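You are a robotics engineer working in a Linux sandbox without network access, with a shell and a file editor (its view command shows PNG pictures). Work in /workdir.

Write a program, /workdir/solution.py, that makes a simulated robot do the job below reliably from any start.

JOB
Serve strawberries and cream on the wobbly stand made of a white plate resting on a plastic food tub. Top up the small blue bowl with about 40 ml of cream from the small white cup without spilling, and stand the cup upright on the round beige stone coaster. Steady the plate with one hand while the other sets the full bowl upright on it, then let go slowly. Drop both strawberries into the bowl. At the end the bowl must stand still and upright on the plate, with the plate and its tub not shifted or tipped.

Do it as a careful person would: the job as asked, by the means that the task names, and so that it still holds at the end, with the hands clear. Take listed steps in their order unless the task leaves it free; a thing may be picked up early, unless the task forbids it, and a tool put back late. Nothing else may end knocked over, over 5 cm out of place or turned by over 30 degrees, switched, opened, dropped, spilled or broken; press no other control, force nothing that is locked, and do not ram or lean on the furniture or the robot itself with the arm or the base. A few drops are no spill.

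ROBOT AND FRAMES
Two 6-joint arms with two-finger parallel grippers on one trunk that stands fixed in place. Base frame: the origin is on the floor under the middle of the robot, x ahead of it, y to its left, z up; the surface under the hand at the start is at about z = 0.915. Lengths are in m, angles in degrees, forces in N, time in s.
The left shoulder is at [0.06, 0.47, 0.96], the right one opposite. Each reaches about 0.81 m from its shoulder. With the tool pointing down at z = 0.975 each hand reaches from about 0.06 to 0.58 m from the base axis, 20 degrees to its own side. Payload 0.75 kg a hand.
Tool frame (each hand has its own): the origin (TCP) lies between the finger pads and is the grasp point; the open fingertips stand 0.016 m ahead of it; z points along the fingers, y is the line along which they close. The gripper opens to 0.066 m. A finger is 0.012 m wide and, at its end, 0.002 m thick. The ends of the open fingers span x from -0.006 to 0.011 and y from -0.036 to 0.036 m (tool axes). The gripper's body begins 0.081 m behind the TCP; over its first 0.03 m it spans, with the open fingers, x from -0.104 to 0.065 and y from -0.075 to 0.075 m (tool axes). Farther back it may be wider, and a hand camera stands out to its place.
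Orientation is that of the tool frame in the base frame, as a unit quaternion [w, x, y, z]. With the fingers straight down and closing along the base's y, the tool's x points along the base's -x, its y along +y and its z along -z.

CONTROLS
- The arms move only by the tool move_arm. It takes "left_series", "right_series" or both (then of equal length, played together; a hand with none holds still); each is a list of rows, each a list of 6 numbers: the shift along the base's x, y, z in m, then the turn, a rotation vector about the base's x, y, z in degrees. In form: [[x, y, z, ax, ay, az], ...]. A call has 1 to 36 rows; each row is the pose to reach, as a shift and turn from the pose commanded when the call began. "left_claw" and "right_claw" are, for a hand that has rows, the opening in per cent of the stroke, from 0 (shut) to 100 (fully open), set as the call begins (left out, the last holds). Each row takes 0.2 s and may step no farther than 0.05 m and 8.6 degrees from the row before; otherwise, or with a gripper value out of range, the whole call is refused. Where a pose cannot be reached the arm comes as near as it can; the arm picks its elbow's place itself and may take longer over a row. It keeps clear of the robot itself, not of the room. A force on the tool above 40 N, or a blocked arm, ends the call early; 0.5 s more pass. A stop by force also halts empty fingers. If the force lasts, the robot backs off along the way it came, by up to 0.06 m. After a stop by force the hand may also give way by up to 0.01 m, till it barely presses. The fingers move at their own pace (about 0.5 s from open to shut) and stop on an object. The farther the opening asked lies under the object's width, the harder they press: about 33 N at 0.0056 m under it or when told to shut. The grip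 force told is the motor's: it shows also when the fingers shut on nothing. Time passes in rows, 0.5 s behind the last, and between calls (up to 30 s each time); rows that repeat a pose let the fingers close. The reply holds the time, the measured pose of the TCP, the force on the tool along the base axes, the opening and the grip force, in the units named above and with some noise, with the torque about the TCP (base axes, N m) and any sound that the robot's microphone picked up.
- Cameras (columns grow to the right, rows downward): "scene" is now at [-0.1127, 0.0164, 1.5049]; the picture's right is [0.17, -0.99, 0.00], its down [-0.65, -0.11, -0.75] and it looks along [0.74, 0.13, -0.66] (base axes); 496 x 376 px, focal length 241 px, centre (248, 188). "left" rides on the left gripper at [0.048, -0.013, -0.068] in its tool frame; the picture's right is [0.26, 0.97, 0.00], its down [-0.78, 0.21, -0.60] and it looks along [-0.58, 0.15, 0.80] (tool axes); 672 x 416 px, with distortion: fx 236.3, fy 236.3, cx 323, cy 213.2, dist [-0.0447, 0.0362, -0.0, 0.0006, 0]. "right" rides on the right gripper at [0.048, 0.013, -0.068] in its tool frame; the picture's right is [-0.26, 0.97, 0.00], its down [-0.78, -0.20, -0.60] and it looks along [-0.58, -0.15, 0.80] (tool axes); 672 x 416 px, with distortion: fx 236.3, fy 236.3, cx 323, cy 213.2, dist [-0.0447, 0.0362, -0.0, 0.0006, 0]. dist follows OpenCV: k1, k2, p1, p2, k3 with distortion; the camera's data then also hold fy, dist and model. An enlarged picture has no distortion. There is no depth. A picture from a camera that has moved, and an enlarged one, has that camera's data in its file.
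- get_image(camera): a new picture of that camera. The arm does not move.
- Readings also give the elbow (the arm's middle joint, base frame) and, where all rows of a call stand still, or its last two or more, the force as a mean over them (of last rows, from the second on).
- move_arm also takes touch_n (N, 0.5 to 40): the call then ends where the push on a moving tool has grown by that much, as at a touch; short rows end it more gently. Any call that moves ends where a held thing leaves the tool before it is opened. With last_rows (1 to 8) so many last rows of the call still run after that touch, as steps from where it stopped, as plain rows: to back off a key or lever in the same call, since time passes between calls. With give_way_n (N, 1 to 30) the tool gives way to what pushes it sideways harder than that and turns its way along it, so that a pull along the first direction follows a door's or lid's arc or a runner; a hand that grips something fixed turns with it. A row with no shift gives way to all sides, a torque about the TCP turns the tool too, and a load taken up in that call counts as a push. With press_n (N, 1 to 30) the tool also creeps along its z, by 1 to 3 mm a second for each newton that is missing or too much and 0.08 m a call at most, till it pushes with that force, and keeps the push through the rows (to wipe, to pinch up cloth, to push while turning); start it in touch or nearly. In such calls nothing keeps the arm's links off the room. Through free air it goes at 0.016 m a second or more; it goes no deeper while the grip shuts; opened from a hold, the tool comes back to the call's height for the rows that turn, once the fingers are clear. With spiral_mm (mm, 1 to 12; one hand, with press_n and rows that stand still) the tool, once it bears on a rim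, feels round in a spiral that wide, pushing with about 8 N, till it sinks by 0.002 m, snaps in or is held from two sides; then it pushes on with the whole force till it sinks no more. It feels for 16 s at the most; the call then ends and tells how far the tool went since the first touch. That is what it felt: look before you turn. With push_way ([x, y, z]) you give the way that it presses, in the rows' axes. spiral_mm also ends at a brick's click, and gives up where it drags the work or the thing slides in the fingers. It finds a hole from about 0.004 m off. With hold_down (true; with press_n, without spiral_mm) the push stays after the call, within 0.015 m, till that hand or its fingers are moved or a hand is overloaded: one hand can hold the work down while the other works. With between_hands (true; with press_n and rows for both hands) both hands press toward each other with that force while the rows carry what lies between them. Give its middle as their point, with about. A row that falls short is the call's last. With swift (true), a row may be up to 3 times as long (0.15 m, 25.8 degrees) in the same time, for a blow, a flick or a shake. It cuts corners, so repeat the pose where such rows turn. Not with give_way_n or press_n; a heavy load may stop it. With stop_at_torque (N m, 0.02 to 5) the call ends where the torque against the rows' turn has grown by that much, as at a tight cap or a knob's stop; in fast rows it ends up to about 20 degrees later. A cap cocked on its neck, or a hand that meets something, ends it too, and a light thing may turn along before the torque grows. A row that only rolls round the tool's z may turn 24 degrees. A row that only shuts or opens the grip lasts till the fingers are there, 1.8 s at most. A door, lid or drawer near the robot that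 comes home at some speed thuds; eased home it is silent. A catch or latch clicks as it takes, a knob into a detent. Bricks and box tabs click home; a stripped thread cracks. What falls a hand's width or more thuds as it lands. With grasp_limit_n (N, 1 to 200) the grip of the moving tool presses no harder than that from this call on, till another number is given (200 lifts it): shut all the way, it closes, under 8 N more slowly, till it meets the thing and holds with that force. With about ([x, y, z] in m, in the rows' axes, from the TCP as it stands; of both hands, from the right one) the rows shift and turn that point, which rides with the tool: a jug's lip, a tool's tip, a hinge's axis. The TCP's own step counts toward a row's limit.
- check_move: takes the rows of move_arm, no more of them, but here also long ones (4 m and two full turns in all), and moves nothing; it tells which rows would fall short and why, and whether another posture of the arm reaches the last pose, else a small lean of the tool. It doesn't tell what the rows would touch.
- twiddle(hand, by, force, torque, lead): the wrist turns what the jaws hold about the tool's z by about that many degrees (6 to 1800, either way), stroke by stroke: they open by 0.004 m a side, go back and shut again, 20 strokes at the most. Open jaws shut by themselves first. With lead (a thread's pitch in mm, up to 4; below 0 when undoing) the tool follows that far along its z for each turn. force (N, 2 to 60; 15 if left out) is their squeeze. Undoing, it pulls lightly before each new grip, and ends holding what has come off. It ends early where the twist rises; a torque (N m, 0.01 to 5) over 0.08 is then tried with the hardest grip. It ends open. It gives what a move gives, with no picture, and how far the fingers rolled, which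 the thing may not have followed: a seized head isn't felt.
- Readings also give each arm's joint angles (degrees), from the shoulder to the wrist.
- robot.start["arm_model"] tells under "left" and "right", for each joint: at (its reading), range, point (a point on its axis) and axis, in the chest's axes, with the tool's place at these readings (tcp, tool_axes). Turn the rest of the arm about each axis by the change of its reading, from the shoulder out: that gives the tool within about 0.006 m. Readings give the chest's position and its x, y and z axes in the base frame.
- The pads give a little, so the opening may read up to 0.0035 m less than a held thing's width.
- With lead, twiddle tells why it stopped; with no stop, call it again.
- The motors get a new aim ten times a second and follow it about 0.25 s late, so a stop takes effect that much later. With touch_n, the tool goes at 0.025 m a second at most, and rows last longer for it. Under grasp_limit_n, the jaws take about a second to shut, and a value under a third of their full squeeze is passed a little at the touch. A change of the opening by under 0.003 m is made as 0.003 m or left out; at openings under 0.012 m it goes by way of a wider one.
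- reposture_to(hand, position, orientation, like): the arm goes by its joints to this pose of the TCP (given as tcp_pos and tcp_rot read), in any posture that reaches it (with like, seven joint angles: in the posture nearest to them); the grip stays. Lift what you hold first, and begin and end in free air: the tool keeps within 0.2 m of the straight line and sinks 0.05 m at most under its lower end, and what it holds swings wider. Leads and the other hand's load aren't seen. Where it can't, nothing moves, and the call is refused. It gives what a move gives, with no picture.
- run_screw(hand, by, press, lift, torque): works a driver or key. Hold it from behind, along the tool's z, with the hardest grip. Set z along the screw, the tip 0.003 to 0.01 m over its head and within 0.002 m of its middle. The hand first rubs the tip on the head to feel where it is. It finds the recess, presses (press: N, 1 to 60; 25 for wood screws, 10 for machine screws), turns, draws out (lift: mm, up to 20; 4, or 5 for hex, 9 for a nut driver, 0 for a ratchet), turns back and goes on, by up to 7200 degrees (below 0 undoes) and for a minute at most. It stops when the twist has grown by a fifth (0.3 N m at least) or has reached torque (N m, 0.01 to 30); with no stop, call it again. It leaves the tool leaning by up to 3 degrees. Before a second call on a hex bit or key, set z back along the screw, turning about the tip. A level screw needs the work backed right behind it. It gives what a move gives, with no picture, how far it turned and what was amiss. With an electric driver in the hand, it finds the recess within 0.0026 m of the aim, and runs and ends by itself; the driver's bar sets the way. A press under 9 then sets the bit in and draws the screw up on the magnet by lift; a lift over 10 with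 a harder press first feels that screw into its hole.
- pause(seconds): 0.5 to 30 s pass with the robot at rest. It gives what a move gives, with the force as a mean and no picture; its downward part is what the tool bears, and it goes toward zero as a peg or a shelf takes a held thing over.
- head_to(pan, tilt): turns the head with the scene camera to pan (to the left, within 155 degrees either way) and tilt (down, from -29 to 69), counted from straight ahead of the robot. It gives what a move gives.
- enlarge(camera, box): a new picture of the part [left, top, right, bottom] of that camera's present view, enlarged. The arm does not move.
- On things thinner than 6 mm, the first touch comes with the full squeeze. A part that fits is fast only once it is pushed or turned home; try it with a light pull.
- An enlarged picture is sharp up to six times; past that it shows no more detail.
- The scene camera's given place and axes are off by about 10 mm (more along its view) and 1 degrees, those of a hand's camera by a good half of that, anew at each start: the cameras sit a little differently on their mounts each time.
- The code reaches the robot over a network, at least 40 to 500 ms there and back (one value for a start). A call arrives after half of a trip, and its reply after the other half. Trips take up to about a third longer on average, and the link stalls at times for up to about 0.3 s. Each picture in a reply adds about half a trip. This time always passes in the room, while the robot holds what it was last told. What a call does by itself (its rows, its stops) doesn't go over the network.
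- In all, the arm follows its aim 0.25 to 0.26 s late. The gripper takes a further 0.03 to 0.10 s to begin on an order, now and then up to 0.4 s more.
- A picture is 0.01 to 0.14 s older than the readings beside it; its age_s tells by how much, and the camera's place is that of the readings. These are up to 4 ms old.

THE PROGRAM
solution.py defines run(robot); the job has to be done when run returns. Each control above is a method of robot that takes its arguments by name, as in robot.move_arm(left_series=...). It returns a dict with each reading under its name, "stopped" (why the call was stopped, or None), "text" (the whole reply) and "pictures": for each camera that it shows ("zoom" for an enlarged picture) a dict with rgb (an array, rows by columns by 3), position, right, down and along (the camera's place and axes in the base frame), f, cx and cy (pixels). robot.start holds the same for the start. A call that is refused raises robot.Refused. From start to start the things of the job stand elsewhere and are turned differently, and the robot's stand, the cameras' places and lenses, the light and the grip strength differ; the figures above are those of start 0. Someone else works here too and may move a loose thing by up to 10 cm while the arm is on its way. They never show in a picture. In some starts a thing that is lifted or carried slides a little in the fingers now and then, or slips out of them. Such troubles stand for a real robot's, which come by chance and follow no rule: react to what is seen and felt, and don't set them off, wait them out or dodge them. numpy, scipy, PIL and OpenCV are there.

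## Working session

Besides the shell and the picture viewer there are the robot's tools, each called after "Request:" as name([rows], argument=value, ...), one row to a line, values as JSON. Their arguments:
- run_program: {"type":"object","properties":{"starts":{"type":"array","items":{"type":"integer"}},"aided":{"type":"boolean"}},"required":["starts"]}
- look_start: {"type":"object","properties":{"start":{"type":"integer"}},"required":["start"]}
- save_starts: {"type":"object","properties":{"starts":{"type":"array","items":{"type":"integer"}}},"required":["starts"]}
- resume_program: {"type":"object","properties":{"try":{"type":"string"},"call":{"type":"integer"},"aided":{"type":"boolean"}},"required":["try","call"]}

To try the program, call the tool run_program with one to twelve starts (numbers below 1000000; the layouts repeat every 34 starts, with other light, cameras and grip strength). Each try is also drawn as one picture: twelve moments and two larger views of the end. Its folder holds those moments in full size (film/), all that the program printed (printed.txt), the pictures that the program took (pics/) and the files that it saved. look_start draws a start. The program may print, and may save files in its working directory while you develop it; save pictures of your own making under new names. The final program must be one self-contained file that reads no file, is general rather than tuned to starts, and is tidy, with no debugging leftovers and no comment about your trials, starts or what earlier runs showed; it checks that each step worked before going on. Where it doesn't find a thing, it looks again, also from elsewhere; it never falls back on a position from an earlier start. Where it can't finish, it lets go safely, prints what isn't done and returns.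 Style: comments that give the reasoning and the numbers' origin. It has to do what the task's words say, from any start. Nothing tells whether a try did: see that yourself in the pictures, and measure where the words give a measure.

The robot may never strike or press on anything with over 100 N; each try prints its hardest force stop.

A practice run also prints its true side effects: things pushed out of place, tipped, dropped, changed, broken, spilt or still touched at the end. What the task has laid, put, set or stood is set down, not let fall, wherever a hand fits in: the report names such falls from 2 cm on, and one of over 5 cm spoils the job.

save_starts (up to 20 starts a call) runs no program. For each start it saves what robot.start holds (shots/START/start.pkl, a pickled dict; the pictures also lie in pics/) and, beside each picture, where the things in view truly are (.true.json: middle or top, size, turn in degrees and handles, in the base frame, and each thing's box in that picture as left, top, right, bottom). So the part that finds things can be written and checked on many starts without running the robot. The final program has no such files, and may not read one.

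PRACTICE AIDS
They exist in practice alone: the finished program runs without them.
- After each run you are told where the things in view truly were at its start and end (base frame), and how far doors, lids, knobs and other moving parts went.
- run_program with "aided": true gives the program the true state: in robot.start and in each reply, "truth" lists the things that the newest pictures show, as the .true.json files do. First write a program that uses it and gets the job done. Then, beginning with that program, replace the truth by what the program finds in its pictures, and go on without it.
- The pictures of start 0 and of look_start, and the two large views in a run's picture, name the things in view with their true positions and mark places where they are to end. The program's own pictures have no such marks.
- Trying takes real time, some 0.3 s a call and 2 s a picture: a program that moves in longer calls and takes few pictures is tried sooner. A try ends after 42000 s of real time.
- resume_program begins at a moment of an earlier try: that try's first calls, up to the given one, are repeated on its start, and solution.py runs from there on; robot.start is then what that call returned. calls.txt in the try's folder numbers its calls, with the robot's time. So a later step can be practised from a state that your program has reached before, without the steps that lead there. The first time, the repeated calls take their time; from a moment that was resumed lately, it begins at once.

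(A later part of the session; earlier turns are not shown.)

View /workdir/pics/sheet0.png

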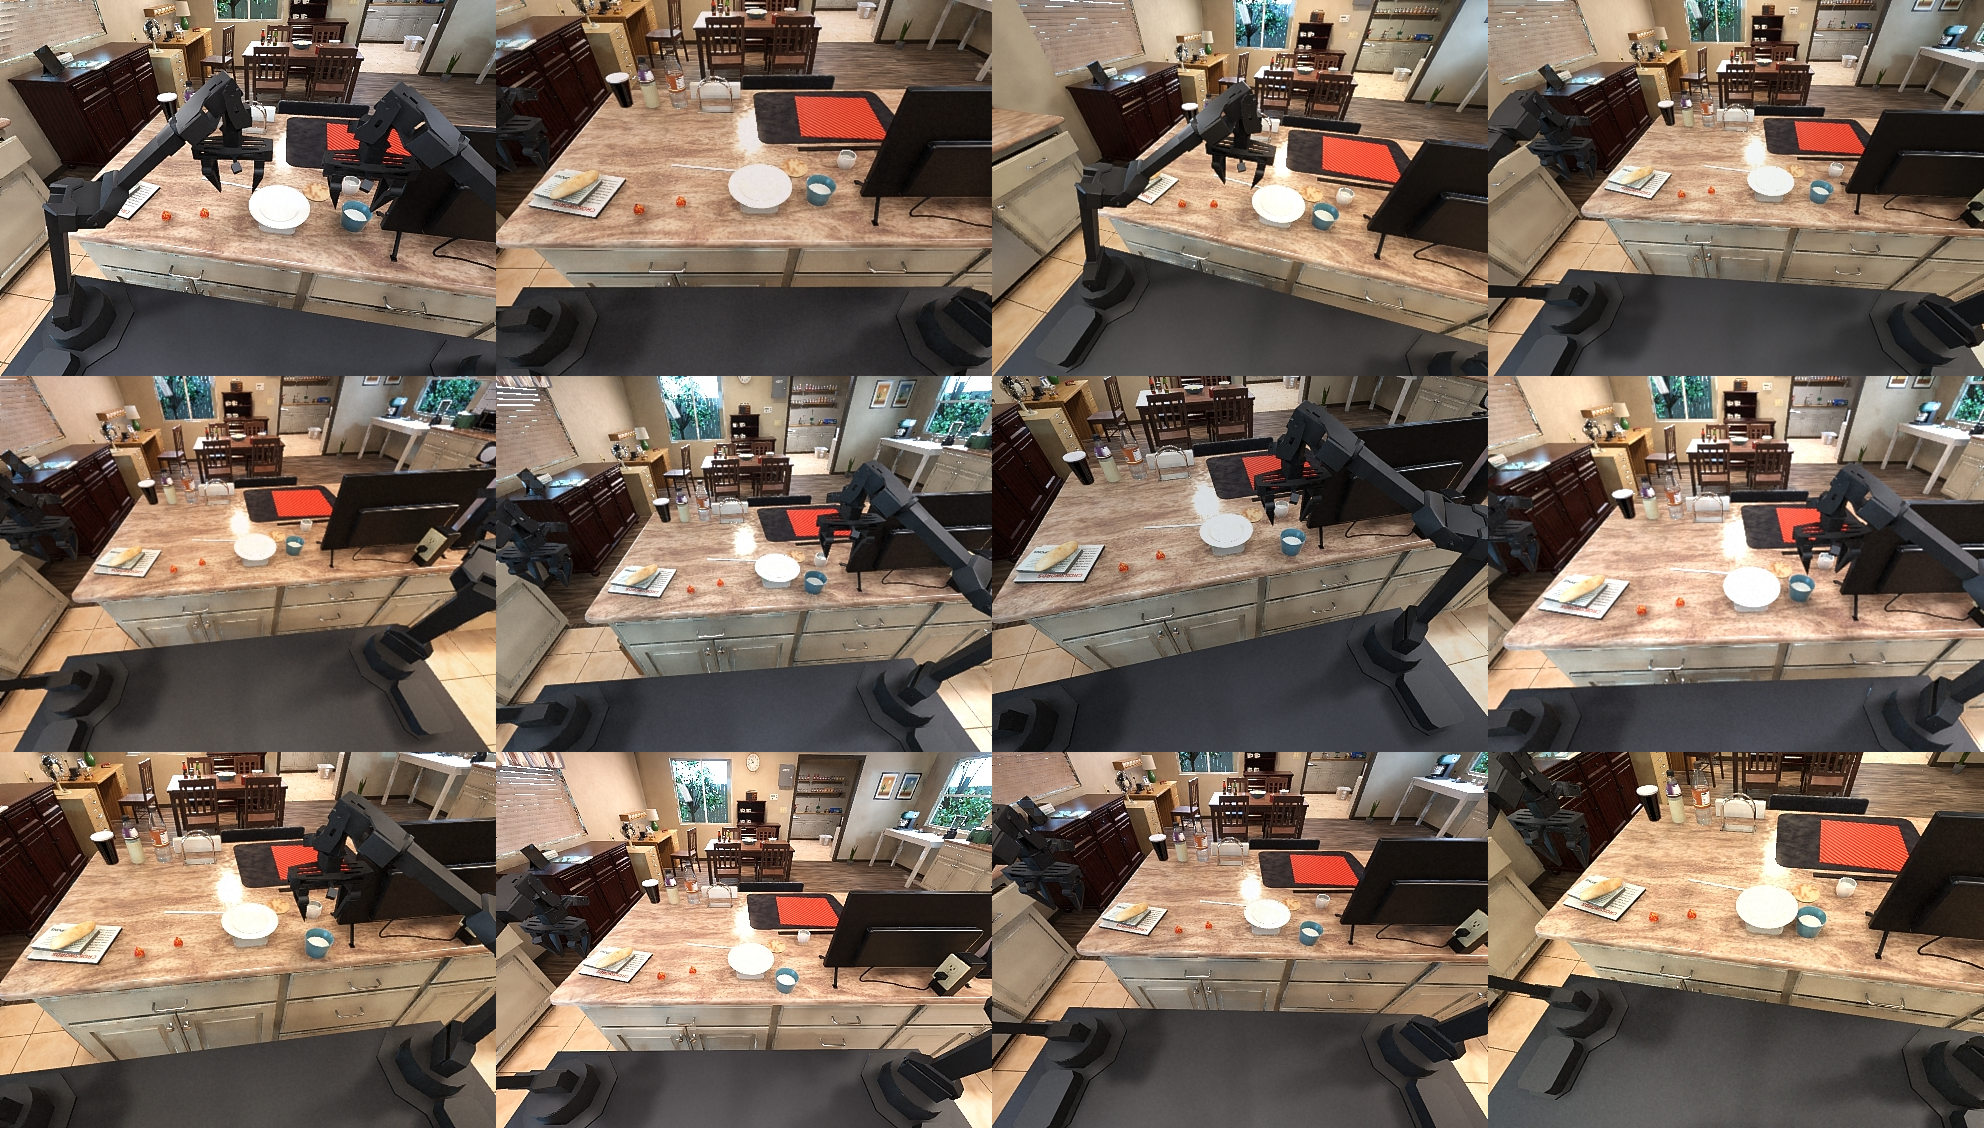

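```bash
cd /workdir && cat > solution.py <<'E'
import numpy as np, json
def run(robot):
    print(json.dumps(robot.start.get('truth'))[:3000])
    r=robot.head_to(pan=-18,tilt=42)
    print(r.keys()); print(r['text'])
    r=robot.get_image(camera='scene')
    print(r.keys()); print(r['text'])
    p=r['pictures']['scene']
    def px(P):
        d=np.array(P)-p['position']; z=d@p['along']
        return p['cx']+p['f']*(d@p['right'])/z, p['cy']+p['f']*(d@p['down'])/z
    for P,w in (([0.5,-0.2,0.95],90),([0.424,-0.156,0.945],40),([0.561,-0.246,0.94],40),([0.41,0.01,0.96],50),([0.4,0.3,0.93],50),([0.41,-0.4,1.05],110)):
        u,v=px(P)
        r=robot.enlarge(camera='scene',box=[int(u-w),int(v-w*0.75),int(u+w),int(v+w*0.75)])
        print(r['text']); print({k:(v if k!='rgb' else v.shape) for k,v in r['pictures']['zoom'].items()})
    r=robot.move_arm(left_series=[[0,0.03*i,0,0,0,0] for i in range(1,5)])
    print(r['text'],r.keys(),r['pictures'].keys())
    r=robot.check_move(left_series=[[0,0.03*i,0,0,0,0] for i in range(1,5)])
    print(r)
    r=robot.pause(seconds=0.5)
    print(r['text'],r.keys())
E
```

```text
(no output)
```

Request:
run_program(starts=[3], aided=true)

```text
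start 3: the program ran to its end; ended at 5 s after 11 calls; force stops 0; side effects: none; picture: runs/003_start3/film.png
truly, at the start (base frame, m): toothpick cup middle [0.561, -0.246, 0.94], turned 55.0 degrees; meal bowl middle [0.424, -0.156, 0.945], turned 121.0 degrees; sandstone coaster middle [0.57, -0.12, 0.918], turned 90.0 degrees; side plate middle [0.41, 0.01, 0.988], turned 90.0 degrees; hulled strawberry middle [0.37, 0.37, 0.933], turned 90.0 degrees; hulled strawberry middle [0.4, 0.25, 0.933], turned 90.0 degrees; television plug middle [0.305, -0.673, 0.994], turned -180.0 degrees; television middle [0.41, -0.585, 1.093], turned 90.0 degrees; television cord middle [0.336, -0.541, 0.933]; food tub middle [0.41, 0.01, 0.945], turned 90.0 degrees; soda maker middle [0.473, -0.99, 1.12], turned 90.0 degrees; wrapped straw middle [0.57, 0.19, 0.918], turned 82.0 degrees
truly, at the end (base frame, m): toothpick cup middle [0.561, -0.246, 0.94], turned 55.0 degrees; meal bowl middle [0.424, -0.156, 0.945], turned 121.0 degrees; sandstone coaster middle [0.57, -0.12, 0.918], turned 90.0 degrees; side plate middle [0.41, 0.01, 0.988], turned 90.0 degrees; hulled strawberry middle [0.37, 0.37, 0.933], turned 90.0 degrees; hulled strawberry middle [0.4, 0.25, 0.933], turned 90.0 degrees; television plug middle [0.305, -0.673, 0.994], turned -180.0 degrees; television middle [0.41, -0.585, 1.093], turned 90.0 degrees; television cord middle [0.336, -0.541, 0.933]; food tub middle [0.41, 0.01, 0.945], turned 90.0 degrees; soda maker middle [0.473, -0.99, 1.12], turned 90.0 degrees; wrapped straw middle [0.57, 0.19, 0.918], turned 82.0 degrees; soda maker collar middle [0.53, -0.99, 1.224], slid to 0.0001 (shut 0.0, open 0.03); bread roll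 middle [0.448, 0.58, 0.962]; carbonating button middle [0.515, -0.99, 1.326], slid to -0.0 (shut 0.0, open 0.002)
truly, parts that move: soda maker collar slides from 0 (shut) to 30 (open) mm: 0.1 at the start, 0.1 to 0.1 on the way, 0.1 at the end; carbonating button slides from 0 (shut) to 2 (open) mm: -0 at the start, -0 to -0 on the way, -0 at the end; television power button slides from 0 (shut) to 2 (open) mm: -0 at the start, -0 to -0 on the way, -0 at the end
 90.0, 'tilt': 0, 'foot_top_z': [0.912, 1.275]}, {'name': 'television cord', 'centre': [0.336, -0.541, 0.933], 'corners': [[0.305, -0.67, 0.976], [0.305, -0.67, 0.976], [0.355, -0.43, 0.941], [0.353, -0.429, 0.927]], 'top_z': 0.995}, {'name': 'food tub', 'centre': [0.41, 0.01, 0.945], 'size': [0.128, 0.102, 0.059], 'yaw': 90.0, 'tilt': 0, 'foot_top_z': [0.915, 0.974]}, {'name': 'soda maker', 'centre': [0.473, -0.99, 1.12], 'size': [0.13, 0.225, 0.41], 'yaw': 90.0, 'tilt': 0, 'foot_top_z': [0.915, 1.325]}, {'name': 'wrapped straw', 'centre': [0.57, 0.19, 0.918], 'size': [0.26, 0.009, 0.006], 'yaw': 82.0, 'tilt': 0, 'foot_top_z': [0.915, 0.921]}, {'name': 'soda maker collar', 'centre': [0.53, -0.99, 1.224], 'handles': [[0.582, -0.99, 1.227]], 'moves': 'slides', 'axis': [0.0, 0.0, -1.0], 'now': 0.0001, 'shut_open': [0.0, 0.03]}, {'name': 'bread roll', 'centre': [0.448, 0.58, 0.962], 'corners': [[0.386, 0.614, 0.957], [0.491, 0.53, 0.956], [0.506, 0.545, 0.961], [0.396, 0.63, 0.955]], 'top_z': 0.981}, {'name': 'carbonating button', 'centre': [0.515, -0.99, 1.326], 'handles': [[0.515, -0.99, 1.329]], 'moves': 'slides', 'axis': [0.0, 0.0, -1.0], 'now': -0.0, 'shut_open': [0.0, 0.002]}], 'pictures': {}}
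time: 5.0
left_tcp_pos: [0.2671, 0.2352, 1.1806]
left_tcp_rot: [-0.006, 0.0, 1.0, 0.009]
left_wrist_force: [9.6, -12.9, 13.0]
left_mean force: [9.51, -12.71, 13.27]
left_ft_torque: [0.23, 0.15, 0.09]
left_gripper_width: 0.0661
left_grasp_force: 0.0
left_joint angles: [48.7, -3.4, 0.0, 70.4, -0.2, 114.3, 48.6]
left_elbow: [0.0869, 0.439, 1.2629]
right_tcp_pos: [0.2461, -0.66, 1.1838]
right_tcp_rot: [0.004, -0.003, 1.0, -0.002]
right_wrist_force: [-1.7, 3.0, -3.9]
right_mean force: [-2.02, 2.18, -4.25]
right_ft_torque: [-0.21, -0.12, -0.04]
right_gripper_width: 0.0661
right_grasp_force: 0.1
right_joint angles: [-45.7, -13.3, 0.0, 80.1, 0.1, 112.8, -46.1]
right_elbow: [0.0519, -0.462, 1.2661]
chest position: [0.0001, -0.0001, 0.96]
chest axes: [[1.0, 0.0, 0.0], [0.0, 1.0, 0.0], [0.0, 0.0, 1.0]]
head pan, tilt: [-18.0, 42.0] dict_keys(['stopped', 'text', 'time', 'left_tcp_pos', 'left_tcp_rot', 'left_wrist_force', 'left_mean force', 'left_ft_torque', 'left_gripper_width', 'left_grasp_force', 'left_joint angles', 'left_elbow', 'right_tcp_pos', 'right_tcp_rot', 'right_wrist_force', 'right_mean force', 'right_ft_torque', 'right_gripper_width', 'right_grasp_force', 'right_joint angles', 'right_elbow', 'chest position', 'chest axes', 'head pan, tilt', 'truth', 'pictures'])
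```

```bash
cd /workdir/runs/003_start3 && ls -R . && cat calls.txt && grep -v "^right_\|^left_\|^chest" printed.txt | cut -c1-900 | sed -n 2,60p
```

```text
.:
calls.txt
film
film.png
pics
printed.txt
solution.py

./film:
00_0s.png
01_0s.png
02_0s.png
03_2s.png
04_2s.png
05_2s.png
06_2s.png
07_2s.png
08_2s.png
09_5s.png
10_5s.png
11_5s.png

./pics:
000_left.json
000_left.png
000_right.json
000_right.png
000_scene.json
000_scene.png
002_scene.json
002_scene.png
003_zoom.json
003_zoom.png
004_zoom.json
004_zoom.png
005_zoom.json
005_zoom.png
006_zoom.json
006_zoom.png
007_zoom.json
007_zoom.png
008_zoom.json
008_zoom.png
1 1.4 s head_to
2 1.5 s get_image
3 1.7 s enlarge
4 1.8 s enlarge
5 1.9 s enlarge
6 2.1 s enlarge
7 2.2 s enlarge
8 2.4 s enlarge
9 3.8 s move_arm
10 3.9 s check_move
11 5.0 s pause
dict_keys(['stopped', 'text', 'time', 'left_tcp_pos', 'left_tcp_rot', 'left_wrist_force', 'left_ft_torque', 'left_gripper_width', 'left_grasp_force', 'left_joint angles', 'left_elbow', 'right_tcp_pos', 'right_tcp_rot', 'right_wrist_force', 'right_ft_torque', 'right_gripper_width', 'right_grasp_force', 'right_joint angles', 'right_elbow', 'chest position', 'chest axes', 'head pan, tilt', 'truth', 'pictures'])
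time: 1.4
head pan, tilt: [-18.0, 42.0]
dict_keys(['stopped', 'text', 'taken', 'truth', 'pictures'])
taken
2.76 times; it has an f, cx and cy of its own
{'position': array([-0.1168, -0.0292,  1.5032]), 'right': array([-0.3086, -0.9512,  0.    ]), 'down': array([-0.6363,  0.2065, -0.7433]), 'along': array([ 0.707 , -0.2294, -0.6689]), 'f': 550.2, 'cx': 267.3, 'cy': 200.4, 'age_s': 0.021, 'rgb': (376, 496, 3)}
6.20 times; it has an f, cx and cy of its own
{'position': array([-0.1168, -0.0292,  1.5032]), 'right': array([-0.3087, -0.9512,  0.    ]), 'down': array([-0.6363,  0.2065, -0.7433]), 'along': array([ 0.707 , -0.2294, -0.6689]), 'f': 1238.0, 'cx': 322.4, 'cy': 119.8, 'age_s': 0.028, 'rgb': (376, 496, 3)}
6.20 times; it has an f, cx and cy of its own
{'position': array([-0.1168, -0.0292,  1.5032]), 'right': array([-0.3087, -0.9512,  0.    ]), 'down': array([-0.6363,  0.2065, -0.7433]), 'along': array([ 0.707 , -0.2294, -0.6689]), 'f': 1238.0, 'cx': 254.2, 'cy': 268.6, 'age_s': 0.036, 'rgb': (376, 496, 3)}
4.96 times; it has an f, cx and cy of its own
{'position': array([-0.1168, -0.0292,  1.5032]), 'right': array([-0.3087, -0.9512,  0.    ]), 'down': array([-0.6363,  0.2065, -0.7433]), 'along': array([ 0.707 , -0.2294, -0.6689]), 'f': 990.4, 'cx': 520.8, 'cy': 86.3, 'age_s': 0.043, 'rgb': (376, 496, 3)}
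4.96 times; it has an f, cx and cy of its own
{'position': array([-0.1168, -0.0292,  1.5032]), 'right': array([-0.3087, -0.9512,  0.    ]), 'down': array([-0.6363,  0.2065, -0.7433]), 'along': array([ 0.707 , -0.2294, -0.6689]), 'f': 990.4, 'cx': 947.4, 'cy': -52.6, 'age_s': 0.04, 'rgb': (376, 496, 3)}
2.25 times; it has an f, cx and cy of its own
{'position': array([-0.1168, -0.0292,  1.5032]), 'right': array([-0.3087, -0.9512,  0.    ]), 'down': array([-0.6363,  0.2065, -0.7433]), 'along': array([ 0.707 , -0.2294, -0.6689]), 'f': 450.2, 'cx': 137.5, 'cy': 234.2, 'age_s': 0.014, 'rgb': (376, 496, 3)}
time: 3.8
left joints allow a turn about the tool's z of: [220.0, -120.0]
head pan, tilt: [-18.0, 42.0] dict_keys(['stopped', 'text', 'time', 'left_tcp_pos', 'left_tcp_rot', 'left_wrist_force', 'left_ft_torque', 'left_gripper_width', 'left_grasp_force', 'left_joint angles', 'left_elbow', 'right_tcp_pos', 'right_tcp_rot', 'right_wrist_force', 'right_ft_torque', 'right_gripper_width', 'right_grasp_force', 'right_joint angles', 'right_elbow', "left joints allow a turn about the tool's z of", 'chest position', 'chest axes', 'head pan, tilt', 'truth', 'pictures']) dict_keys([])
{'stopped': None, 'text': 'every row is in reach', 'every row is in reach': '', 'truth': [{'name': 'toothpick cup', 'centre': [0.561, -0.246, 0.94], 'size': [0.06, 0.06, 0.05], 'yaw': 55.0, 'tilt': 0, 'foot_top_z': [0.915, 0.965]}, {'name': 'meal bowl', 'centre': [0.424, -0.156, 0.945], 'size': [0.088, 0.084, 0.06], 'yaw': 121.0, 'tilt': 0, 'foot_top_z': [0.915, 0.975]}, {'name': 'sandstone coaster', 'centre': [0.57, -0.12, 0.918], 'size': [0.099, 0.099, 0.007], 'yaw': 90.0, 'tilt': 0, 'foot_top_z': [0.915, 0.922]}, {'name': 'side plate', 'centre': [0.41, 0.01, 0.988], 'size': [0.184, 0.184, 0.02], 'yaw':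 90.0, 'tilt': 0, 'foot_top_z': [0.978, 0.998]}, {'name': 'hulled strawberry', 'centre': [0.37, 0.37, 0.933], 'size': [0.032, 0.032, 0.036], 'yaw': 90.0, 'tilt': 0, 'foot_top_z': [0.915, 0.951]}, {'name': 'hulled strawberry', 'centre': [0.4, 0.25, 0.933], 'size': [0.032, 0.032, 0.036], '
time: 5.0
head pan, tilt: [-18.0, 42.0] dict_keys(['stopped', 'text', 'time', 'left_tcp_pos', 'left_tcp_rot', 'left_wrist_force', 'left_mean force', 'left_ft_torque', 'left_gripper_width', 'left_grasp_force', 'left_joint angles', 'left_elbow', 'right_tcp_pos', 'right_tcp_rot', 'right_wrist_force', 'right_mean force', 'right_ft_torque', 'right_gripper_width', 'right_grasp_force', 'right_joint angles', 'right_elbow', 'chest position', 'chest axes', 'head pan, tilt', 'truth', 'pictures'])
```

```bash
cd /workdir && cat > sheet.py <<'E'
import sys
from PIL import Image, ImageDraw
# usage: sheet.py out cols scale files...
out=sys.argv[1]; cols=int(sys.argv[2]); sc=float(sys.argv[3]); fs=sys.argv[4:]
ims=[Image.open(f).convert('RGB') for f in fs]
w=int(max(i.width for i in ims)*sc); h=int(max(i.height for i in ims)*sc)
rows=(len(ims)+cols-1)//cols
W=Image.new('RGB',(w*cols,h*rows))
for k,(i,f) in enumerate(zip(ims,fs)):
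    i=i.resize((int(i.width*sc),int(i.height*sc)),Image.LANCZOS)
    ImageDraw.Draw(i).text((3,3),f.split('/')[-1][:-4],fill=(255,255,0))
    W.paste(i,((k%cols)*w,(k//cols)*h))
W.save('/workdir/pics/'+out+'.png')
E
python3 sheet.py a 3 1.0 runs/003_start3/pics/*zoom.png
```

```text
(no output)
```

View /workdir/pics/a.png

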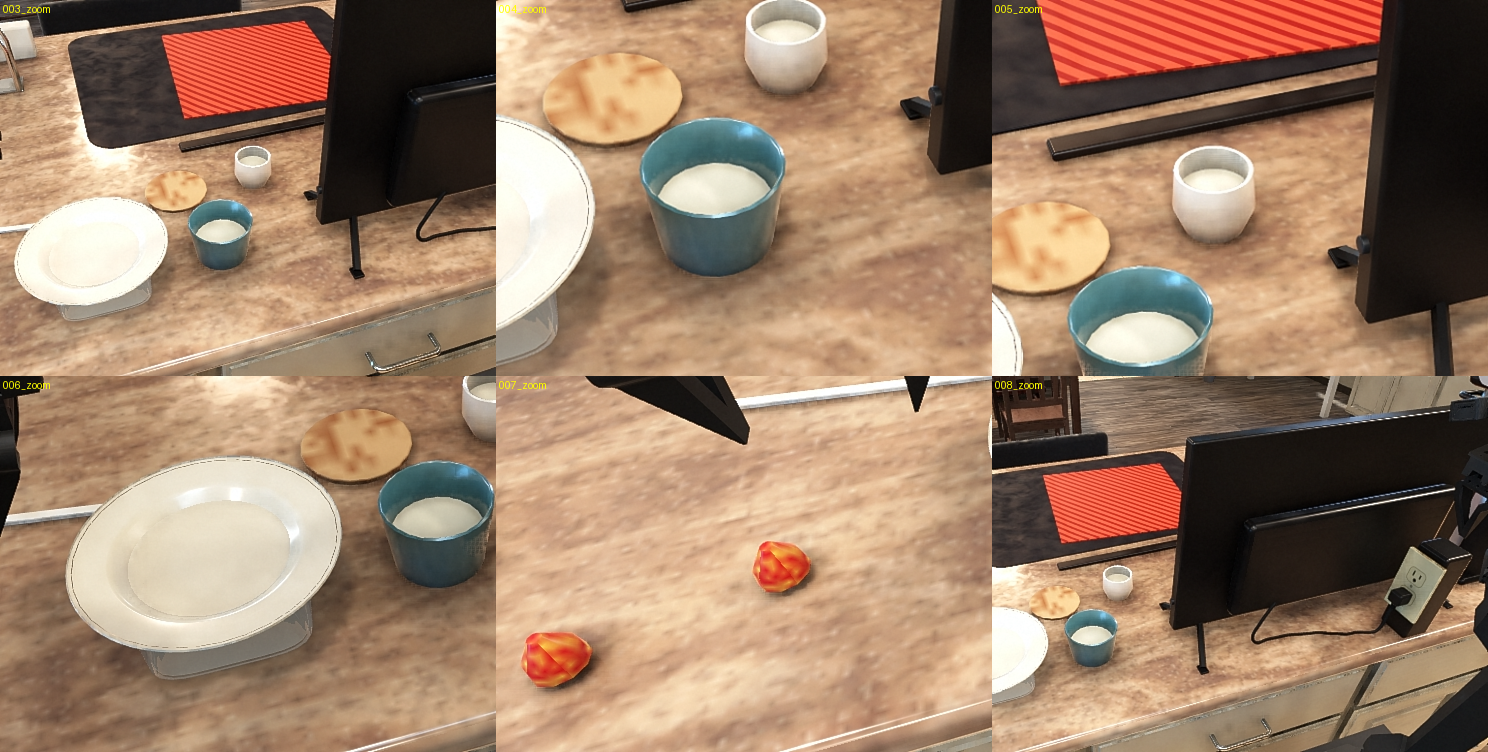

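View /workdir/runs/003_start3/film.png

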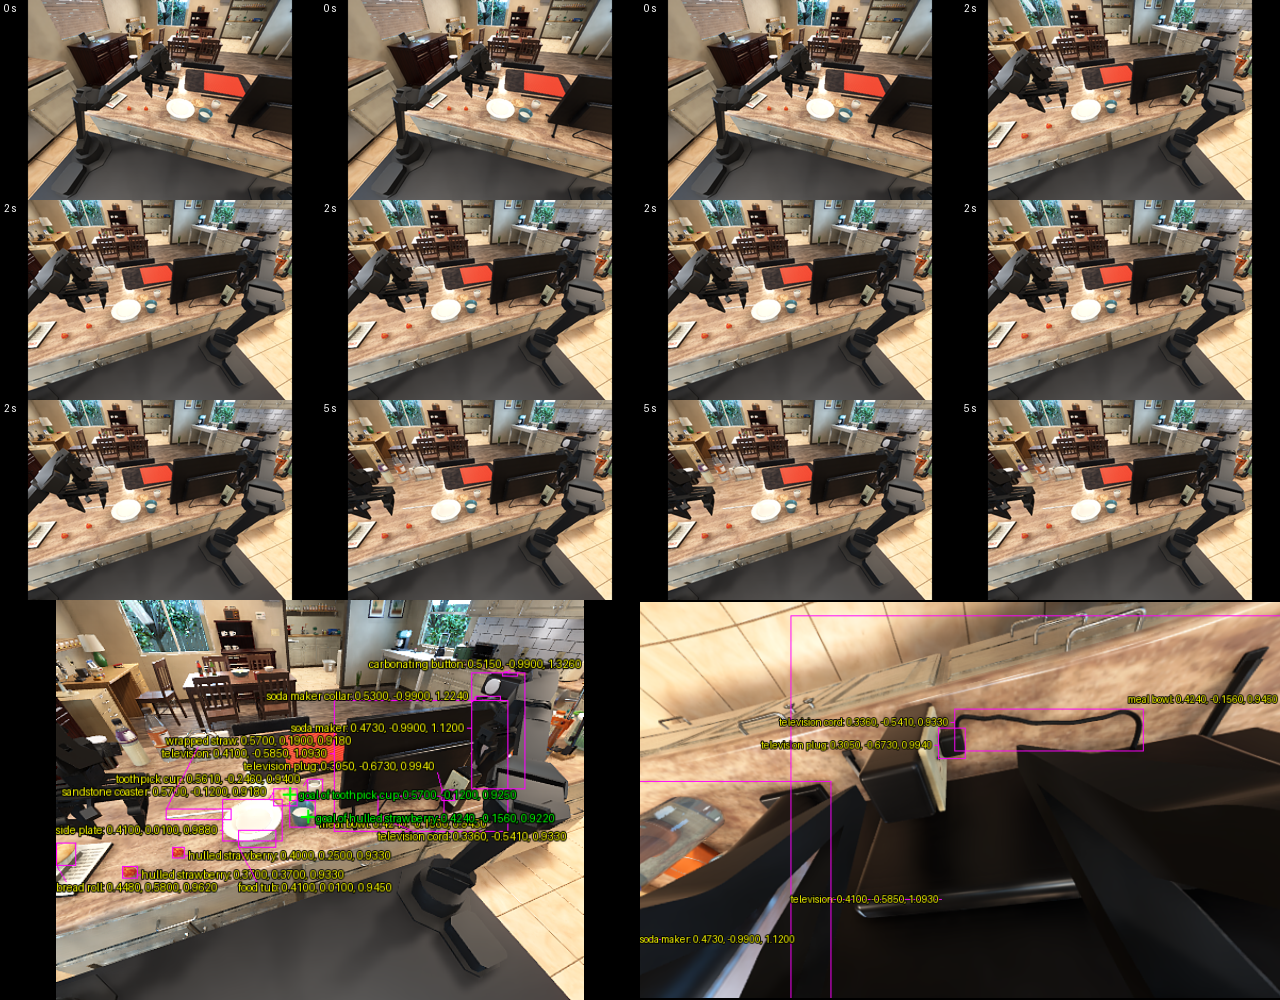

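```bash
mkdir -p /workdir/dev && cd /workdir/dev && cat > kin0.py <<'E'
import numpy as np, pickle, json
from scipy.spatial.transform import Rotation as Rot
SH={'left':np.array([0.06,0.47,0.96]),'right':np.array([0.06,-0.47,0.96])}
L1=np.hypot(0.3,0.05955); A1=np.arctan2(0.05955,0.3); L2=0.3; L3=0.1997
def Rz(a): c,s=np.cos(a),np.sin(a); return np.array([[c,-s,0],[s,c,0],[0,0,1.]])
def Ry(a): c,s=np.cos(a),np.sin(a); return np.array([[c,0,s],[0,1.,0],[-s,0,c]])
def Rx(a): c,s=np.cos(a),np.sin(a); return np.array([[1.,0,0],[0,c,-s],[0,s,c]])
def fk(side,q):
    R1=Rz(q[0]); e=SH[side]+R1@Ry(q[1]+A1)@[0,0,L1]
    R3=R1@Ry(q[1]+q[2]); w=e+R3[:,2]*L2
    R=R3@Rz(q[3])@Ry(q[4])@Rz(q[5])
    return w+R[:,2]*L3,R
def ik(side,p,R):
    w=np.array(p)-R[:,2]*L3-SH[side]
    q0=np.arctan2(w[1],w[0]); r=np.hypot(w[0],w[1]); d=np.linalg.norm(w)
    c=(d*d-L1*L1-L2*L2)/(2*L1*L2)
    if abs(c)>1: return None
    b=np.arccos(c); q1=np.arctan2(r,w[2])-np.arctan2(L2*np.sin(b),L1+L2*np.cos(b))-A1; q2=b+A1
    M=(Rz(q0)@Ry(q1+q2)).T@R
    q4=np.arccos(np.clip(M[2,2],-1,1)); q3=np.arctan2(M[1,2],M[0,2]); q5=np.arctan2(M[2,1],-M[2,0])
    return np.array([q0,q1,q2,q3,q4,q5])
def readq(r,side):
    a=np.radians(r[side+'_joint angles']); q=a[[0,1,3,4,5,6]]
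    return q*([-1,1,1,-1,1,-1] if side=='left' else 1)
def pose(r,side):
    w,x,y,z=r[side+'_tcp_rot']; return np.array(r[side+'_tcp_pos']),Rot.from_quat([x,y,z,w]).as_matrix()
def quat(R): x,y,z,w=Rot.from_matrix(R).as_quat(); return [w,x,y,z]
def tool(az,pitch,roll=0):
    return Rz(np.radians(az))@Ry(np.radians(90+pitch))@Rz(np.radians(roll))
class Arm:
    def __init__(s,robot,side,r):
        s.robot=robot; s.side=side; s.p,s.R=pose(r,side); s.r=r; s.log=[]
    def sync(s):
        p,R=pose(s.r,s.side)
        s.r=s.robot.reposture_to(hand=s.side,position=list(p),orientation=quat(R)); s.p,s.R=p,R
        s.note()
    def note(s):
        s.log.append(dict(p=s.p,R=s.R,r={k:v for k,v in s.r.items() if k not in('pictures','text')}))
    def rows(s,poses,**k):
        for i in range(0,len(poses),20):
            ch=poses[i:i+20]
            rows=[list(p-s.p)+list(np.degrees(Rot.from_matrix(R@s.R.T).as_rotvec())) for p,R in ch]
            s.r=s.robot.move_arm(**{s.side+'_series':rows},**k); s.p,s.R=ch[-1]
            if s.r['stopped']: print('STOP',s.r['stopped'])
            s.note()
        return s.r
    def line(s,p,R=None,step=0.03,ang=6,hold=0,**k):
        p=np.array(p,float); R=s.R if R is None else R
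        v=Rot.from_matrix(R@s.R.T).as_rotvec()
        n=int(max(1,np.ceil(np.linalg.norm(p-s.p)/step),np.ceil(np.degrees(np.linalg.norm(v))/ang)))
        return s.rows([(s.p+(p-s.p)*t,Rot.from_rotvec(v*t).as_matrix()@s.R) for t in np.arange(1,n+1)/n]+[(p,R)]*hold,**k)
    def joint(s,q,hold=0,**k):
        q0=ik(s.side,s.p,s.R); n=int(max(1,np.ceil(np.degrees(np.abs(q-q0).sum())/7)))
        return s.rows([fk(s.side,q0+(q-q0)*t) for t in np.arange(1,n+1)/n]+[fk(s.side,q)]*hold,**k)
def proj(p,P):
    d=np.atleast_2d(P)-p['position']; z=d@p['along']; x=d@p['right']/z; y=d@p['down']/z
    if 'dist' in p:
        k1,k2,p1,p2,k3=p['dist']; r2=x*x+y*y; f=1+k1*r2+k2*r2*r2+k3*r2**3
        x,y=x*f+2*p1*x*y+p2*(r2+2*x*x),y*f+p1*(r2+2*y*y)+2*p2*x*y
    return np.stack([p['cx']+p['f']*x,p['cy']+p.get('fy',p['f'])*y],-1)
def zoom(robot,cam,pic,P,rad):
    u,v=proj(pic,P)[0]; w=pic['f']*rad/((np.array(P)-pic['position'])@pic['along'])
    H,W=pic['rgb'].shape[:2]; h=w*H/W
    return robot.enlarge(camera=cam,box=[float(max(0,u-w)),float(max(0,v-h)),float(min(W,u+w)),float(min(H,v+h))])['pictures']['zoom']
E
cat > t1.py <<'E'
def run(robot):
    L=Arm(robot,'left',robot.start)
    print(pose(robot.start,'left')[0],fk('left',readq(robot.start,'left'))[0])
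    L.sync(); print(L.r['text'][:400])
    rng=np.random.default_rng(0)
    L.line([0.35,0.2,1.15],tool(-45,70))
    for i in range(8):
        L.line(np.array([0.4,0.15,1.15])+rng.uniform(-1,1,3)*[0.08,0.1,0.04],tool(-45+rng.uniform(-30,30),rng.uniform(35,80),rng.uniform(-40,40)))
        L.r=robot.pause(seconds=1.5); L.note()
        q=ik('left',L.p,L.R)
        for j in range(5):
            q=q+np.radians(rng.uniform(-1,1,6))*[1,.6,.6,1,1,2]
            L.joint(q,hold=2)
    pickle.dump(L.log,open('log.pkl','wb'))
    robot.head_to(pan=10,tilt=35)
    sc=robot.get_image(camera='scene')['pictures']['scene']
    for R in (tool(-90,40,0),tool(-90,40,90),tool(0,90,0),tool(-90,90,0)):
        L.line([0.33,0.1,1.13],R,hold=3)
        zoom(robot,'scene',sc,L.p-R[:,2]*0.09,0.2)
        robot.get_image(camera='left')
    pickle.dump(L.log,open('log.pkl','wb'))
E
cat kin0.py t1.py > ../solution.py
```

```text
(no output)
```

Request:
run_program(starts=[2])

```text
start 2: the program crashed; ended at 72 s after 46 calls; force stops 0; side effects: none; picture: runs/004_start2/film.png
truly, at the start (base frame, m): toothpick cup middle [0.585, -0.354, 0.94], turned 4.0 degrees; meal bowl middle [0.429, -0.225, 0.945], turned 5.0 degrees; sandstone coaster middle [0.57, -0.17, 0.918], turned 90.0 degrees; side plate middle [0.41, -0.04, 0.988], turned 90.0 degrees; hulled strawberry middle [0.37, 0.32, 0.933], turned 90.0 degrees; hulled strawberry middle [0.4, 0.2, 0.933], turned 90.0 degrees; television plug middle [0.305, -0.724, 0.994], turned -180.0 degrees; television middle [0.411, -0.635, 1.093], turned 90.0 degrees; bread roll middle [0.448, 0.53, 0.962]; coupon book middle [0.455, 0.565, 0.937], turned 74.0 degrees; crossword book middle [0.45, 0.535,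 0.921], turned 78.0 degrees; television cord middle [0.336, -0.592, 0.933]; soda maker middle [0.472, -1.04, 1.12], turned 90.0 degrees
truly, at the end (base frame, m): toothpick cup middle [0.585, -0.354, 0.94], turned 4.0 degrees; meal bowl middle [0.429, -0.225, 0.945], turned 5.0 degrees; sandstone coaster middle [0.57, -0.17, 0.918], turned 90.0 degrees; side plate middle [0.41, -0.04, 0.988], turned 90.0 degrees; hulled strawberry middle [0.37, 0.32, 0.933], turned 90.0 degrees; hulled strawberry middle [0.4, 0.2, 0.933], turned 90.0 degrees; television plug middle [0.305, -0.724, 0.994], turned -180.0 degrees; television middle [0.411, -0.635, 1.093], turned 90.0 degrees; wrapped straw middle [0.57, 0.14, 0.918], turned 82.0 degrees; food tub middle [0.41, -0.04, 0.945], turned 90.0 degrees; television cord middle [0.336, -0.592, 0.933]; soda maker middle [0.472, -1.04, 1.12], turned 90.0 degrees; island pan drawer middle [0.488, 0.252, 0.734], slid to 0.0 (shut 0.0, open 0.4)
truly, parts that move: island pan drawer slides from 0 (shut) to 400 (open) mm: 0 at the start, 0 to 0 on the way, 0 at the end
[0.3005 0.4705 1.1583] [0.30033099 0.47074901 1.15839619]
time: 0.8
left_tcp_pos: [0.3005, 0.4705, 1.1583]
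left_tcp_rot: [-0.003, -0.001, 1.0, 0.001]
left_wrist_force: [0.6, -0.2, 4.1]
left_ft_torque: [-0.03, 0.0, 0.01]
left_gripper_width: 0.0661
left_grasp_force: 0.2
left_joint angles: [-0.1, -19.2, 0.0, 90.7, -0.1, 109.0, -0.1]
left_elbow: [0.0181, 0.47, 1.263]
right_tcp_pos: [0.2215, -0.6883, 1.1762]
right_tcp_rot: [-0.006, 0.0, 1.0, 0.01]
right_wrist
Traceback (most recent call last):
  File "solution.py", line 76, in run
    q=q+np.radians(rng.uniform(-1,1,6))*[1,.6,.6,1,1,2]
      ~^~~~~~~~~~~~~~~~~~~~~~~~~~~~~~~~~~~~~~~~~~~~~~~~
TypeError: unsupported operand type(s) for +: 'NoneType' and 'float'
```

```bash
cd /workdir/dev && python3 - <<'E'
s=open('t1.py').read()
s=s.replace("""        L.line(np.array([0.4,0.15,1.15])+rng.uniform(-1,1,3)*[0.08,0.1,0.04],tool(-45+rng.uniform(-30,30),rng.uniform(35,80),rng.uniform(-40,40)))
""","""        while True:
            p=np.array([0.4,0.15,1.15])+rng.uniform(-1,1,3)*[0.08,0.1,0.04]; R=tool(-45+rng.uniform(-30,30),rng.uniform(35,80),rng.uniform(-40,40))
            q=ik('left',p,R)
            if q is not None and q[2]>0.6 and 0.5<q[4]<2.1: break
        L.joint(q)
""")
open('t1.py','w').write(s)
E
cat kin0.py t1.py > ../solution.py
```

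```text
(no output)
```

Request:
run_program(starts=[2], aided=true)

```text
start 2: the program ran to its end; ended at 127 s after 74 calls; force stops 0; side effects: none; picture: runs/005_start2/film.png
truly, at the start (base frame, m): toothpick cup middle [0.585, -0.354, 0.94], turned 4.0 degrees; meal bowl middle [0.429, -0.225, 0.945], turned 5.0 degrees; sandstone coaster middle [0.57, -0.17, 0.918], turned 90.0 degrees; side plate middle [0.41, -0.04, 0.988], turned 90.0 degrees; hulled strawberry middle [0.37, 0.32, 0.933], turned 90.0 degrees; hulled strawberry middle [0.4, 0.2, 0.933], turned 90.0 degrees; television plug middle [0.305, -0.724, 0.994], turned -180.0 degrees; television middle [0.411, -0.635, 1.093], turned 90.0 degrees; bread roll middle [0.448, 0.53, 0.962]; coupon book middle [0.455, 0.565, 0.937], turned 74.0 degrees; crossword book middle [0.45, 0.535, 0.921], turned 78.0 degrees; television cord middle [0.336, -0.592, 0.933]; soda maker middle [0.472, -1.04, 1.12], turned 90.0 degrees
truly, at the end (base frame, m): toothpick cup middle [0.585, -0.354, 0.94], turned 4.0 degrees; meal bowl middle [0.429, -0.225, 0.945], turned 5.0 degrees; sandstone coaster middle [0.57, -0.17, 0.918], turned 90.0 degrees; side plate middle [0.41, -0.04, 0.988], turned 90.0 degrees; hulled strawberry middle [0.37, 0.32, 0.933], turned 90.0 degrees; hulled strawberry middle [0.4, 0.2, 0.933], turned 90.0 degrees; television plug middle [0.305, -0.724, 0.994], turned -180.0 degrees; television middle [0.411, -0.635, 1.093], turned 90.0 degrees; food tub middle [0.41, -0.04, 0.945], turned 90.0 degrees; television cord middle [0.336, -0.592, 0.933]; lid middle [0.485, -0.65, 1.001], turned 90.0 degrees; wrapped straw middle [0.57, 0.14, 0.918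], turned 82.0 degrees; magnesium bottle middle [0.485, -0.65, 0.96], turned 90.0 degrees; lid middle [0.52, -0.59, 1.001], turned 90.0 degrees; fish oil bottle middle [0.52, -0.59, 0.96], turned 90.0 degrees; soda maker middle [0.472, -1.04, 1.12], turned 90.0 degrees
truly, parts that move: island pan drawer slides from 0 (shut) to 400 (open) mm: 0 at the start, 0 to 0 on the way, 0 at the end
[0.3005 0.4705 1.1583] [0.30033099 0.47074901 1.15839619]
time: 0.8
left_tcp_pos: [0.3005, 0.4705, 1.1582]
left_tcp_rot: [-0.003, -0.001, 1.0, 0.001]
left_wrist_force: [0.5, -0.2, 4.0]
left_ft_torque: [-0.03, 0.0, 0.01]
left_gripper_width: 0.0661
left_grasp_force: 0.2
left_joint angles: [-0.1, -19.2, 0.0, 90.7, -0.1, 109.0, -0.1]
left_elbow: [0.0181, 0.47, 1.263]
right_tcp_pos: [0.2215, -0.6883, 1.1762]
right_tcp_rot: [-0.006, 0.0, 1.0, 0.01]
right_wrist
```

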